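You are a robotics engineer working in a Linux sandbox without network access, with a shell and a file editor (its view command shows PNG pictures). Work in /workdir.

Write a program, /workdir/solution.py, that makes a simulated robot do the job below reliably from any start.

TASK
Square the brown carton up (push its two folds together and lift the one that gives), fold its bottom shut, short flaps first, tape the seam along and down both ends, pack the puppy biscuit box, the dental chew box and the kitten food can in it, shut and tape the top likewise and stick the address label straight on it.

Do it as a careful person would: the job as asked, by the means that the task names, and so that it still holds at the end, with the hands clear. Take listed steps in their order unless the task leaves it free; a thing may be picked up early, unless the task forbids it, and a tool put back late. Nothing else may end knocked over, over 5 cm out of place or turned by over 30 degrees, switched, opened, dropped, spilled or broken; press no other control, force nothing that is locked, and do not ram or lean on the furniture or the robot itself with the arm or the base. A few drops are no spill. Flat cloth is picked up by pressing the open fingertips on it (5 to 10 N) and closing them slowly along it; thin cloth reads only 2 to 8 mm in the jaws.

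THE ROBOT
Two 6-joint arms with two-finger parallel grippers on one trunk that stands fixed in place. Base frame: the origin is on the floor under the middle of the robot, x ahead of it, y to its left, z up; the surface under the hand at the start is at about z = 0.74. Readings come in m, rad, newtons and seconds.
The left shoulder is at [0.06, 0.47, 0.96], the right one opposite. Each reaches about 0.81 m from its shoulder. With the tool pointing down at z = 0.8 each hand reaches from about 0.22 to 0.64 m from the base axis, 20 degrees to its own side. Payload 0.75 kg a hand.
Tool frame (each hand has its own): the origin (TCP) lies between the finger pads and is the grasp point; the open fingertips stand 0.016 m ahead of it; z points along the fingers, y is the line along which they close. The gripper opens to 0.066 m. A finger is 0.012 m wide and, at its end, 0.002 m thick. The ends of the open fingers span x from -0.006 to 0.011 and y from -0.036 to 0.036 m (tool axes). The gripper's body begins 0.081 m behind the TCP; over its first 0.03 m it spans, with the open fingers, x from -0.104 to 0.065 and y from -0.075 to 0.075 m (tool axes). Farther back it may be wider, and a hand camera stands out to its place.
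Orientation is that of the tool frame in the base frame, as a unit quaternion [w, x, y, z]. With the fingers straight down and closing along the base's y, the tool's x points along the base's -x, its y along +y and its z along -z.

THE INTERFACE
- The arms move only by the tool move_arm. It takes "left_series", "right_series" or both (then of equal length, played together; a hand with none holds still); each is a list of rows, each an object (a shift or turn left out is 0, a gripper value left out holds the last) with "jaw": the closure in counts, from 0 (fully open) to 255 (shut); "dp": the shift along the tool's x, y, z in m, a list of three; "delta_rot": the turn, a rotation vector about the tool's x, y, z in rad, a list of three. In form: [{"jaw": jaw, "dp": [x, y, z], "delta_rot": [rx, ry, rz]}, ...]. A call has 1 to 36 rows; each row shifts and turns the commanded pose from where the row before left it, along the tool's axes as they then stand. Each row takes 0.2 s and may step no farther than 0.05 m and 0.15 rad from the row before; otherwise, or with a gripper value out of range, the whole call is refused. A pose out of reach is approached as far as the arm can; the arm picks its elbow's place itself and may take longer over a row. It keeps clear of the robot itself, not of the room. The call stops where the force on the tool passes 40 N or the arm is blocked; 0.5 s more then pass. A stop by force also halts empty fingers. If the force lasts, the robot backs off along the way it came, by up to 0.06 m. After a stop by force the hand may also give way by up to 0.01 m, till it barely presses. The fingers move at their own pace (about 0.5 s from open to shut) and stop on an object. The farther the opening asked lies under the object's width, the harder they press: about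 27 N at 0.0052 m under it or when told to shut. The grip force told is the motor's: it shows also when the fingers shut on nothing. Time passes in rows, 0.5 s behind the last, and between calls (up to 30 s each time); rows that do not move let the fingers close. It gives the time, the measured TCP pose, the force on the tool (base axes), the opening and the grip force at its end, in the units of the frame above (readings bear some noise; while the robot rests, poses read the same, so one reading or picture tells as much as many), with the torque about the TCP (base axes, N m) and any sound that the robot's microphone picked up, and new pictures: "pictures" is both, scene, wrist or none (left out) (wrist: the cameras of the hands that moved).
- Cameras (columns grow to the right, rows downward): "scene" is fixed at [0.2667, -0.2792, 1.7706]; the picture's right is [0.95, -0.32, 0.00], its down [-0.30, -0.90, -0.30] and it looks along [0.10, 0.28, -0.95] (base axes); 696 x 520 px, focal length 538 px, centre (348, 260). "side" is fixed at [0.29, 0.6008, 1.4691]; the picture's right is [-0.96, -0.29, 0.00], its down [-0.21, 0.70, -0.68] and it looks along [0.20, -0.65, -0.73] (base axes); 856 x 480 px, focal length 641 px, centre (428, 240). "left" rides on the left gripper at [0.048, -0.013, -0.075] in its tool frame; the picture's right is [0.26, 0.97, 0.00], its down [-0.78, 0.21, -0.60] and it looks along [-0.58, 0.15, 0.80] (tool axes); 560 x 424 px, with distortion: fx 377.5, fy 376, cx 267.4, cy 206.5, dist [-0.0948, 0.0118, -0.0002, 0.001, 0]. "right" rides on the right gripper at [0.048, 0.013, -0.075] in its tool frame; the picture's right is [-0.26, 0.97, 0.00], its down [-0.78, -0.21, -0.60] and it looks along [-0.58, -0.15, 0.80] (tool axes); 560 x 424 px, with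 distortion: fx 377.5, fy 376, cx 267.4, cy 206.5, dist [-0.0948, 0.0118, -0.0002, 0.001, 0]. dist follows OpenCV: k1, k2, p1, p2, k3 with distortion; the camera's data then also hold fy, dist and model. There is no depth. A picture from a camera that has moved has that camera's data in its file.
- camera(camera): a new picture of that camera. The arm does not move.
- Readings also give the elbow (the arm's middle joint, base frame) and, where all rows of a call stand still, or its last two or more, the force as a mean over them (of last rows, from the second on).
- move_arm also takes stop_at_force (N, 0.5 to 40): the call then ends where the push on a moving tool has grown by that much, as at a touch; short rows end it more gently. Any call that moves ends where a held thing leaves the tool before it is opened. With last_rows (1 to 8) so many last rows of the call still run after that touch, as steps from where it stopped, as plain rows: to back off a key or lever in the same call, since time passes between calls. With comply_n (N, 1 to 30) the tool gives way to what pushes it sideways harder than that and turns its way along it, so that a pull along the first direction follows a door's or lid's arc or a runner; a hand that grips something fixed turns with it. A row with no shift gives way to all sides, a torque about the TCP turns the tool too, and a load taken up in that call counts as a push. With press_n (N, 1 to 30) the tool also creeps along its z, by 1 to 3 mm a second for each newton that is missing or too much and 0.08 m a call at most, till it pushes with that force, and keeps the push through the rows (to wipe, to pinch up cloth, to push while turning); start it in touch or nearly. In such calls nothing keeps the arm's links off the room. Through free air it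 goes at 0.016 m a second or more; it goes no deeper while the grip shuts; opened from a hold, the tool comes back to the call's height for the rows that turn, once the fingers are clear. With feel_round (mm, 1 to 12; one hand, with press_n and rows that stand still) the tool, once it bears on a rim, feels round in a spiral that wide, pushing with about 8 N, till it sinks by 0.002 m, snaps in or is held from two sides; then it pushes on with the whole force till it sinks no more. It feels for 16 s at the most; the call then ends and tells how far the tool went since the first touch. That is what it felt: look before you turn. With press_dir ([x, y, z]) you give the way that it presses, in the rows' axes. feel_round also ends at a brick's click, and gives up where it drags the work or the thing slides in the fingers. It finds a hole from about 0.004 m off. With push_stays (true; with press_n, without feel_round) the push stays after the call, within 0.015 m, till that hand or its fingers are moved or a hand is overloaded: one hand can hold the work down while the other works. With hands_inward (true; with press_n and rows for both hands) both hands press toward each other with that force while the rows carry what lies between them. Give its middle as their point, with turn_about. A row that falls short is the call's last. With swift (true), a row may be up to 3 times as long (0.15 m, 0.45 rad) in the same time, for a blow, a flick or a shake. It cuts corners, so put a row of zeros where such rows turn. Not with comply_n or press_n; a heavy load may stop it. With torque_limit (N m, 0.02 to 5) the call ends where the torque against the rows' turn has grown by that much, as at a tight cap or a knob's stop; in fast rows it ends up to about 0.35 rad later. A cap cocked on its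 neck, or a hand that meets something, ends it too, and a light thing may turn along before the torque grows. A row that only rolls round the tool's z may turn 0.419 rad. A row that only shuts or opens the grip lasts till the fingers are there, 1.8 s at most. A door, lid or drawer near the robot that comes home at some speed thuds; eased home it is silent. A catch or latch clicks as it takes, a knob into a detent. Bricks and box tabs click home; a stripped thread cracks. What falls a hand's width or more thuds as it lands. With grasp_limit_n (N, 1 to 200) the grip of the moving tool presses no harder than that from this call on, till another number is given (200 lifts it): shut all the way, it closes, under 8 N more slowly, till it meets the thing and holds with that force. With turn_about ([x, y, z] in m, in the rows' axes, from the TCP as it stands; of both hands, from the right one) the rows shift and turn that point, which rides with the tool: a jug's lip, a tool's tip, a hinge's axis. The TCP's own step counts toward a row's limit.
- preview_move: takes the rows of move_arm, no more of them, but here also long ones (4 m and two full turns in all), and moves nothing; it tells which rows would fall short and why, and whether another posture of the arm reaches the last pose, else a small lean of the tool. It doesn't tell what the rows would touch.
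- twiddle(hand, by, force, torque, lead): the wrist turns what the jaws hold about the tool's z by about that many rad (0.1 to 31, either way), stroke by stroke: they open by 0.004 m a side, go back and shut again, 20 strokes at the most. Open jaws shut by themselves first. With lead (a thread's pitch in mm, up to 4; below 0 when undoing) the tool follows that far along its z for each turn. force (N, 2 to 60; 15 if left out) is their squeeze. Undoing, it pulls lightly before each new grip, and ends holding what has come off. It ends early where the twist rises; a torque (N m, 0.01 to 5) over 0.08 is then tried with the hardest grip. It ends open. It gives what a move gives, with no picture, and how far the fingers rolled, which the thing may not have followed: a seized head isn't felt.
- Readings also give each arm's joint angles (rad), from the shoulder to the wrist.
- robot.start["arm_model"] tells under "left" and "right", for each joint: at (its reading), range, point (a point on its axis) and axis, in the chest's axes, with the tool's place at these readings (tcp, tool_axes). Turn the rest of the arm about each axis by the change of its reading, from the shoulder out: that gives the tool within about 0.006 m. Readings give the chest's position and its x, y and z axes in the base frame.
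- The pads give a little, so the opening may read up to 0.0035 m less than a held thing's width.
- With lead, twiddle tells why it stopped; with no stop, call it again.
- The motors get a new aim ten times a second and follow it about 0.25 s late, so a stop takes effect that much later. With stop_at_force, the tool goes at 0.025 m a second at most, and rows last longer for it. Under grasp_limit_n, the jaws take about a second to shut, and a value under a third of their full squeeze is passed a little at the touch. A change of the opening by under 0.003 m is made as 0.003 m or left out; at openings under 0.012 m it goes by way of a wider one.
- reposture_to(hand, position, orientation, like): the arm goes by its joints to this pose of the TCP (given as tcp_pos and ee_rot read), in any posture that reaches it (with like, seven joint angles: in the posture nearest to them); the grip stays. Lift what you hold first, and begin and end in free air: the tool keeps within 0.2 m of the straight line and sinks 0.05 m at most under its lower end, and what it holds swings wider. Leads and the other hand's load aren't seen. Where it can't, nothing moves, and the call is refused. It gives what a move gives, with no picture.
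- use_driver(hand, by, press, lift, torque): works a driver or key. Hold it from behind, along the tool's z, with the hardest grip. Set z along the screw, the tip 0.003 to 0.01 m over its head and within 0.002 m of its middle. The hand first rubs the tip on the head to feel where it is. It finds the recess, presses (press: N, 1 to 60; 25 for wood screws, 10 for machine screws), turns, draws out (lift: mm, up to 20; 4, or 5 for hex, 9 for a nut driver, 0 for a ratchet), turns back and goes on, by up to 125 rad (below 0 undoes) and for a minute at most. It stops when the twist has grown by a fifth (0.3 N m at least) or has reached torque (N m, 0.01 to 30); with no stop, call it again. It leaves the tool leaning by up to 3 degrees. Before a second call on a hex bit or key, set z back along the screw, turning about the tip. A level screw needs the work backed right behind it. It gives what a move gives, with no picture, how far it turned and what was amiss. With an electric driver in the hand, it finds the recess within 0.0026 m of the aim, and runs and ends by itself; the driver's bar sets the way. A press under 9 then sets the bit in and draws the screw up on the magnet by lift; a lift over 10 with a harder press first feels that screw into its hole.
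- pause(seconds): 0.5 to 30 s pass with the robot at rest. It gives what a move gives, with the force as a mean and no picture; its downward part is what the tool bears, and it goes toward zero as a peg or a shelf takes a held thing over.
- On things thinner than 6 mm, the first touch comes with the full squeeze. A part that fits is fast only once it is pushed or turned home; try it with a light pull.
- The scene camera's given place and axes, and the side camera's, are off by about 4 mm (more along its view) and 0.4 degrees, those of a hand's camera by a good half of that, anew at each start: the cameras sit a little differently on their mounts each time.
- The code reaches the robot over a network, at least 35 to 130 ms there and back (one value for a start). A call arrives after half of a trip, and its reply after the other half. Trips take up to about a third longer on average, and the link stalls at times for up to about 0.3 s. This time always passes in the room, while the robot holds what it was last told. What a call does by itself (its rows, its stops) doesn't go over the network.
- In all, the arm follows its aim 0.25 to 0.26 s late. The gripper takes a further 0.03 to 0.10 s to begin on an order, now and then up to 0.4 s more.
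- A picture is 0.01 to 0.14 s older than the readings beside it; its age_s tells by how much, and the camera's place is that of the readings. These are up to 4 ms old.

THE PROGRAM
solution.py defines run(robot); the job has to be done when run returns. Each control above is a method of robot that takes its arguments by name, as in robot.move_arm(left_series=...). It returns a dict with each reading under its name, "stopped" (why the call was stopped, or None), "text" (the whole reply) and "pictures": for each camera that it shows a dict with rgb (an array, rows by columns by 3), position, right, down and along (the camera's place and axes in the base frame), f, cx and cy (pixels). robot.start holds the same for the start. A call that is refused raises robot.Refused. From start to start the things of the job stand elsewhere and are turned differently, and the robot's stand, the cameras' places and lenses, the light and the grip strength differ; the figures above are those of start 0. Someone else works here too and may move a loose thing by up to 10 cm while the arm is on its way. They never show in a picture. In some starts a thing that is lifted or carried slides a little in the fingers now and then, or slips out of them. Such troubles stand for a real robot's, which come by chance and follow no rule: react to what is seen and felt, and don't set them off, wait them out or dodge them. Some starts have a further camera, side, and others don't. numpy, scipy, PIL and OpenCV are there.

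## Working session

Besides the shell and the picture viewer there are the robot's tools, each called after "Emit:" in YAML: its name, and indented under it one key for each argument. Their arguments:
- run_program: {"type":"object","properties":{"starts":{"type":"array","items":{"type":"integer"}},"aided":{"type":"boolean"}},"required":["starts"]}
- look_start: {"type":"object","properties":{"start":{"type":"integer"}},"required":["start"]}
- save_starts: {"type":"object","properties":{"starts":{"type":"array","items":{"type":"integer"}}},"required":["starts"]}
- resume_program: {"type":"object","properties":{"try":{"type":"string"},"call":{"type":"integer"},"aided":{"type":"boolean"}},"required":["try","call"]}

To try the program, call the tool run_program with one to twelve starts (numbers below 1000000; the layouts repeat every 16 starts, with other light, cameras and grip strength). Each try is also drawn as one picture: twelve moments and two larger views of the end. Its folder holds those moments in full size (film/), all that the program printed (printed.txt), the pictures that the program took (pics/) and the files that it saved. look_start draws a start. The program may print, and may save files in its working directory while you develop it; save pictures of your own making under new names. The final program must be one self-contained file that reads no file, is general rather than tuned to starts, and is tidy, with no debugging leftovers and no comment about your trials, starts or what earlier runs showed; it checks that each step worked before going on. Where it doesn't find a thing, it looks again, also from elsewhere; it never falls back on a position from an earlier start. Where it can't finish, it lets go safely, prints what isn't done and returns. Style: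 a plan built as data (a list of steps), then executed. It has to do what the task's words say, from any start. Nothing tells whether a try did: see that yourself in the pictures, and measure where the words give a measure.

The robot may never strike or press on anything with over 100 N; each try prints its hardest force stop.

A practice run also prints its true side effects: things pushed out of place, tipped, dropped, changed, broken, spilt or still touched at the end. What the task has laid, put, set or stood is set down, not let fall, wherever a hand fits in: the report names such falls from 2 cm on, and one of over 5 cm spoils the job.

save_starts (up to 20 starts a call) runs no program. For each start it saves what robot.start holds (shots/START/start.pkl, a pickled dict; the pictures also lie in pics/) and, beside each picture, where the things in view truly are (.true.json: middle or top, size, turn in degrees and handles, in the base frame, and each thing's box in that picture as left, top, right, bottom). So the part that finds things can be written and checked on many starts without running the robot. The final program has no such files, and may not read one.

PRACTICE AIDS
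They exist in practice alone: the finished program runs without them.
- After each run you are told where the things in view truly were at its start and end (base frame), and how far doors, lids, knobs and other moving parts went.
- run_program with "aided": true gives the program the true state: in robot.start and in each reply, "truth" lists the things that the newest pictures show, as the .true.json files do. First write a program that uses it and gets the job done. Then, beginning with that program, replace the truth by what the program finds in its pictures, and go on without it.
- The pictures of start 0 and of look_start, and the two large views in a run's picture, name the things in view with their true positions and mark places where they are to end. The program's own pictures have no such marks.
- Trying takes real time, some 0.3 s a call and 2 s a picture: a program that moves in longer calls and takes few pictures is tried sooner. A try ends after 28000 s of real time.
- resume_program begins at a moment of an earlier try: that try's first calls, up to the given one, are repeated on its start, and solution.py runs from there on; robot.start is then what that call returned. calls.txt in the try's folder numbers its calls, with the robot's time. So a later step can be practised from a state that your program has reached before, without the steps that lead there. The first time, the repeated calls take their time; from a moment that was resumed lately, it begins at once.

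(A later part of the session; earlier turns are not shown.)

```bash
cd /workdir && ls && wc -l src/*.py && ls runs | tail -5
```

```text
__pycache__
build.py
dev
exp
gl.sh
last.sh
log.sh
mk.sh
mont.py
old
pics
runs
shots
show.sh
solution.py
src
start0
v
   164 src/a_base.py
   359 src/b_arm.py
   182 src/c_eyes.py
   372 src/d_things.py
   297 src/e_job.py
   505 src/f_scripts.py
   305 src/g_steps.py
  2184 total
124_start4
124_start6
124_start8
125_start8
126_start0
```

```bash
cd /workdir && cat src/e_job.py
```

```text
# ---------------------------------------------------------------- looking, weighing up and moving

UNWORKABLE, LIKING = 1000, 0.03
UNSURVEYED = [block((0.175, 1.2), (-1, 1), (0.7, 0.88)), block((0.64, 1.2), (-1, 1), (0.7, 1.2))]
SURVEY = [  # for the left and the right camera: where it is, where it looks and its roll
    (((0.33, 0.20, 1.12), (0.42, 0.15, 0.76), 0), ((0.35, -0.45, 1.12), (0.47, -0.48, 0.76), 0)),
    (((0.45, 0.30, 1.10), (0.40, 0.05, 0.76), 90), ((0.48, -0.40, 1.10), (0.42, -0.15, 0.76), -90)),
    (((0.28, 0.35, 1.05), (0.58, 0.10, 0.80), 0), ((0.28, -0.13, 1.08), (0.55, 0.05, 0.78), 0)),
    (((0.25, 0.05, 1.10), (0.48, -0.15, 0.76), -45), ((0.30, -0.38, 1.10), (0.70, -0.15, 0.85), 60)),
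    (((0.30, 0.08, 1.15), (0.70, 0.00, 0.85), 45), ((0.25, -0.28, 1.15), (0.45, -0.22, 0.76), -45)),
    (((0.48, 0.14, 1.12), (0.35, 0.08, 0.76), -90), ((0.42, -0.22, 1.12), (0.47, -0.48, 0.76), 90)),
    (((0.42, 0.22, 1.20), (0.48, -0.15, 0.76), 0), ((0.48, -0.22, 1.12), (0.35, -0.22, 0.76), 150)),
    (((0.22, 0.25, 1.15), (0.45, -0.05, 0.78), 0), ((0.24, -0.48, 1.15), (0.48, -0.12, 0.78), 0))]


def options(**values):
    """Lists the values, best first, that may be chosen for the arguments of a function that writes a script.

    A script is a list of legs (see lay_out), which may also have these entries:
    travel: get there by any free way; load: what the hands carry from now on; sweep: points of a thing that is moved;
    feel: hands that correct their offset after the leg; bear: the same, along the push alone;
    listen: forget what was heard before; unless: a test, and scripts that are tried in turn while it fails;
    may_stop: go on after a stop; check: called after the leg;
    otherwise: the legs that back out where the check fails; shun: parts of a handled thing that are not to be touched.
    """
    def mark(write):
        write.options = values
        return write
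    return mark


def motion(leg):
    return {key: leg[key] for key in ("left", "right", "push", "jaws", "speed", "turn", "dwell") if key in leg}


def burden(margins):
    """What margins cost: nothing from 1 up, and under 0 they cannot be worked with."""
    return sum(UNWORKABLE * (1 - 0.3 * m) if m < 0 else (1 - m) ** 4 for m in margins if m < 1)


def room_between(joints, openings, carried=()):
    """How near the left arm comes to the right one and to the parts that this carries."""
    right = Solid([*arm_parts("right", joints["right"], openings["right"]), *carried])
    return right.distances(np.vstack(arm_skin("left", joints["left"], openings["left"]))).min()


class Job:
    """The robot with all that it knows of the table."""

    def __init__(self, link):
        self.robot = Robot(link)
        self.eyes = Eyes(self.robot)
        self.carton, self.gun, self.label = Carton(), gun(), label()
        self.goods = [Good("puppy biscuit box", (0.105, 0.052, 0.038), "orange+white", (0.0, -0.05)),
                      Good("dental chew box", (0.08, 0.045, 0.032), "green+white", (0.036, 0.05)),
                      Good("kitten food can", (0.056, 0.056, 0.038), "purple+white", (-0.043, 0.05))]
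        self.things = [self.carton, self.gun, self.label] + self.goods
        self.furniture, self.ground, self.views = STAND, UNSURVEYED, []
        self.edge = self.gun_place = self.laying = self.stuck = None
        self.bites = itertools.cycle((0.008, 0.0065, 0.0095, 0.005))

    def parts(self, *but):
        """The parts of the things on the table."""
        but += tuple(arm.load.thing for arm in self.robot.arm.values())
        return [part for thing in self.things if thing not in but for guess in [thing] + thing.doubts
                for part in guess.parts]

    def travel(self, goals, jaws=None):
        self.robot.travel(self.furniture + self.ground + self.parts(), goals, jaws)

    def viewpoint(self, hand, eyes, target, roll=None):
        """A tool pose that shows a target from the first of some places that it can, at a roll or with little ado."""
        arm, solid = self.robot.arm[hand], Solid(self.furniture + self.ground + self.parts())
        for eye in eyes:
            poses = self.eyes.poses(hand, np.asarray(eye), np.asarray(target))
            found = [(np.abs(q - arm.q).max() if roll is None else abs(wrap(15 * k - roll, 360)), k, q)
                     for k, (q, slack) in enumerate(solve(hand, T) for T in poses) if slack > 0.15]
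            for _, k, q in sorted(found):
                if solid.distances(np.vstack(arm_skin(hand, q, OPEN))).min() > 0.02:
                    return poses[k]
        raise Failure(f"the {hand} hand finds no place to look from")

    def watch(self, target, hands=HANDS, far=0.36, swing=0, steep=52):
        """Turn the hands' cameras on a point, each from its own side or swung round from there."""
        goals = {}
        for hand in hands:
            x, y, _ = SHOULDER[hand] - target
            goals[hand] = self.viewpoint(hand, [
                target + far * more * rz(math.atan2(y, x) - SIDE[hand] * rad(round_)) @ slant(X, Z, steep + up)
                for more in (1, 1.3, 1.7) for round_ in (swing, swing / 2, 20, 0) for up in (0, 12, -12)], target)
        self.travel(goals, {hand: OPEN for hand in hands if not self.robot.arm[hand].load.thing})

    def find(self, thing, cameras, **search):
        """Take pictures and find a thing in them. Returns whether it was found."""
        self.views = [self.eyes.shoot(camera) for camera in cameras]
        return locate(thing, self.views, self.parts(thing), **search)

    def look(self, thing, hands=HANDS, **how):
        """Find a thing anew; where it does not show, look again from elsewhere."""
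        target = skin(thing.parts, 0.05).mean(0)
        for elsewhere in ({}, dict(swing=45, far=0.45), dict(swing=-30, steep=70, far=0.45)):
            self.watch(target, hands, **{**how, **elsewhere})
            if self.find(thing, [*hands, *self.eyes.fixed], reach=(0.2, 0.2) if elsewhere else (0.12, 0.12)):
                return
        raise Failure(f"the {thing.name} is not to be seen")

    def searches(self):
        """For each thing in turn: the state round which it is looked for, how far off and how far turned."""
        yield self.carton, (0.43, -0.1, rad(90), rad(178), 0, 0, 0, 0), (0.17, 0.22), 0.6
        yield self.gun, (0.38, -0.45, 0), (0.17, 0.22), 0.8
        yield self.label, (0.55, 0.12, 0), (0.14, 0.22), 0.6
        for good in self.goods:
            yield good, (0.42, self.label.state[1] - 0.01, 0), (0.2, 0.2), 4

    def survey(self):
        """Take pictures from all round, calibrate the arms by them and find the table and the things."""
        for hand in HANDS:
            self.robot.anchor(hand)
        views = []
        for pair in SURVEY:
            self.travel({hand: self.viewpoint(hand, [eye], target, roll)
                         for hand, (eye, target, roll) in zip(HANDS, pair)})
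            views += [self.eyes.shoot(hand) for hand in HANDS]
        views += [self.eyes.shoot(camera) for camera in self.eyes.fixed]
        self.eyes.calibrate(views)
        self.edge = table_edge(views)
        for thing, near, reach, turn in self.searches():
            if not locate(thing, views, self.parts(thing), vec(*near), reach, turn):
                thing.state = vec(*near)
                self.look(thing)
        self.gun_place = self.gun.frame
        self.furnish()

    def furnish(self):
        """Keep off the cards at the back of the table and what stands about to the left."""
        self.furniture = STAND + [block((self.edge + 0.44, 1.2), (-1, 1), (0.7, 1.05))]
        self.ground = [block((self.edge, 1.2), (-1, 1), (0.6, TABLE)),
                       block((self.edge, 1.2), (self.label.state[1] + 0.09, 1), (0.6, TABLE + 0.085))]

    def strain(self, script, touched, room, enough):
        """How near a script takes the arms to their limits, to things and to each other. Stops counting at enough."""
        halos = [part for thing in self.things if thing not in touched for part in placed(thing.frame, thing.halo)]
        solid, arms = Solid(self.furniture + halos + self.parts(*touched)), self.robot.arm
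        stations = {hand: [(arm.goal, arm.push, arm.opening)] for hand, arm in arms.items()}
        joints, loads, cost = {h: a.q for h, a in arms.items()}, {h: a.load for h, a in arms.items()}, 0
        pushes = {hand: arm.push for hand, arm in arms.items()}

        def led(hand):
            return joints[hand] + (give(hand, joints[hand], loads[hand], pushes[hand]) if pushes[hand].any() else 0)

        for leg in script:
            loads.update(leg.get("load", {}))
            pushes.update(leg.get("push", {}))
            if "sweep" in leg:
                resting = np.append(leg["sweep"][leg["sweep"][:, 2] < TABLE + 0.01, 0], 1)
                cost += 3 * burden([(solid.distances(leg["sweep"]).min() + 0.003) / room,
                                    (np.percentile(resting, 15) - self.edge + 0.01) / 0.03])
            hands = [hand for hand in HANDS if hand in leg]
            stations = {hand: way[-1:] for hand, way in stations.items()}
            coarse = 99 if "travel" in leg else 1
            lay_out(stations, **{**motion(leg), "push": None, "dwell": 0, "speed": 0.05 * coarse, "turn": 0.3 * coarse})
            for k in range(1, len(stations["left"]) if hands else 0):
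                margins = []
                for hand in hands:
                    T, _, opening = stations[hand][k]
                    last, (joints[hand], slack) = joints[hand], solve(hand, T)
                    tips, body = arm_skin(hand, joints[hand], opening)
                    margins += [slack / 0.25, (1.6 * coarse - np.abs(joints[hand] - last).max()) / 0.8,
                                (solid.distances(np.vstack([tips, apply(T, loads[hand].skin)])).min() + 0.008) / room,
                                (min(solid.distances(body).min(), body[:, 2].min() - TABLE) + 0.003) / room]
                    if "shun" in leg:
                        margins.append((Solid(leg["shun"]).distances(np.vstack([tips, body])).min() + 0.003) / room)
                openings = {hand: way[k][2] for hand, way in stations.items()}
                between_arms = room_between(joints, openings, placed(stations["right"][k][0], loads["right"].parts))
                margins.append((between_arms + 0.005) / 0.025)
                if between_arms < 0.08:
                    margins.append((room_between({hand: led(hand) for hand in HANDS}, openings) - 0.006) / 0.022)
                cost += burden(margins)
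                if cost >= enough:
                    return cost
            for hand in leg.get("push", ()):
                cost += burden([(Solid(STAND).distances(arm_skin(hand, led(hand), OPEN)[1]).min() - 0.012) / 0.012,
                                solve(hand, forward(hand, led(hand))[0])[1] / 0.1])
        return cost

    def weigh(self, write, choices, touched, room=0.025):
        """Choose among values for a script's arguments: one at a time and, if that is not enough, several at random.

        Returns the cost and the values.
        """
        counts, costs, random = [len(some) for some in choices.values()], {}, np.random.default_rng(0)

        def values(picks):
            return {name: choices[name][k] for name, k in zip(choices, picks)}

        def better(best, picks):
            liking, bar = LIKING * sum(picks), costs.get(best, math.inf)
            if picks not in costs and liking < bar:
                costs[picks] = liking + self.strain(write(**values(picks)), touched, room, bar - liking)
            return picks if costs.get(picks, math.inf) < bar - 1e-9 else best

        best, start, leaps = better(None, (0,) * len(counts)), None, 0
        while start != best:
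            start = best
            for n, count in enumerate(counts):
                for k in range(count):
                    best = better(best, best[:n] + (k,) + best[n + 1:])
            while start == best and leaps < min(60 * costs[best] - 30, 300):
                leaps += 1
                changed = random.random(len(counts)) < 3 / (len(counts) + 2)
                best = better(best, tuple(np.where(changed, random.integers(counts), best).tolist()))
        return costs[best], values(best)

    def choose(self, write, *things, touched=None, room=0.025, choices=None, **given):
        """The easiest way to do something with things: a function that writes its script for where they then are."""
        fixed = functools.partial(write, *things, **given)
        cost, values = self.weigh(fixed, {**write.options, **(choices or {})}, touched or things, room)
        if cost >= UNWORKABLE:
            raise Failure(f"the arms have no room for {write.__name__.replace('_', ' ')}")
        return functools.partial(fixed, **values)

    def approach(self, thing, hands, plan):
        """Hover over a thing, with the first leg of a planned script, until a close look shows it where it is expected.

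        Returns the function that writes the script.
        """
        for _ in range(4):
            write, expected = plan(), thing.frame
            self.perform(write()[:1])
            if not self.find(thing, hands):
                self.look(thing, hands)
            elif gap(expected, thing.frame)[0] < 0.02 and gap(expected, thing.frame)[1] < 0.15:
                return write
        raise Failure(f"the {thing.name} is never where it was seen")

    def perform(self, script):
        robot, pending = self.robot, []

        def flush():
            if pending:
                robot.move(*pending)
                pending.clear()

        for leg in script:
            if leg.keys() & {"load", "travel", "may_stop", "listen"}:
                flush()
            if "listen" in leg:
                robot.heard = ""
            for hand, load in leg.get("load", {}).items():
                robot.arm[hand].load = load
            if "travel" in leg:
                self.travel({hand: leg[hand] for hand in HANDS if hand in leg}, leg.get("jaws"))
            elif motion(leg) and not ("may_stop" in leg and robot.move(motion(leg), may_stop=True)):
                pending.append(motion(leg))
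            if leg.keys() & {"feel", "bear", "check", "unless"}:
                flush()
            test, *remedies = leg.get("unless", [None])
            while remedies and not test(robot):
                self.perform(remedies.pop(0))
            for hand in leg.get("bear", ()):
                robot.arm[hand].feel(steering=0)
            for hand in leg.get("feel", ()):
                robot.arm[hand].feel()
            try:
                leg.get("check", bool)(robot)
            except Failure:
                self.perform(leg.get("otherwise", []))
                raise
        flush()

    def back_off(self):
        """Stop pushing, let go of what is pinched, and draw the hands back and up till they are clear."""
        robot, ways = self.robot, {}
        for arm in robot.arm.values():
            arm.stay()
        robot.move(dict(dwell=5), may_stop=True)
        for hand, arm in robot.arm.items():
            if arm.load.mass and arm.width < 0.012:
                T = arm.pose @ inv(arm.load.grip)
                arm.load.thing.fall(T, 2 * BOARD * self.carton.surrounds(T[:3, 3]))
                arm.load = Load()
            if not arm.load.thing and arm.opening < arm.width - 0.002:
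                arm.opening = min(OPEN, arm.width + 0.014)
            ways[hand], solid = [arm.goal], Solid(self.ground + self.parts())
            level = abs(arm.goal[2, 2]) < 0.8 and not arm.load.thing
            for k, shift in enumerate([-0.01 * arm.goal[:3, 2]] * (3 * level) + [0.01 * Z] * 22):
                T = shifted(ways[hand][-1], shift)
                q, slack = solve(hand, T)
                if slack > 0.1 and (k < 5 or solid.distances(arm.skin(q)).min() < 0.04):
                    ways[hand].append(T)
        robot.move(dict(dwell=3), may_stop=True)
        robot.move(ways, may_stop=True)

    def do(self, write, *things, **how):
        self.perform(self.choose(write, *things, **how)())
```

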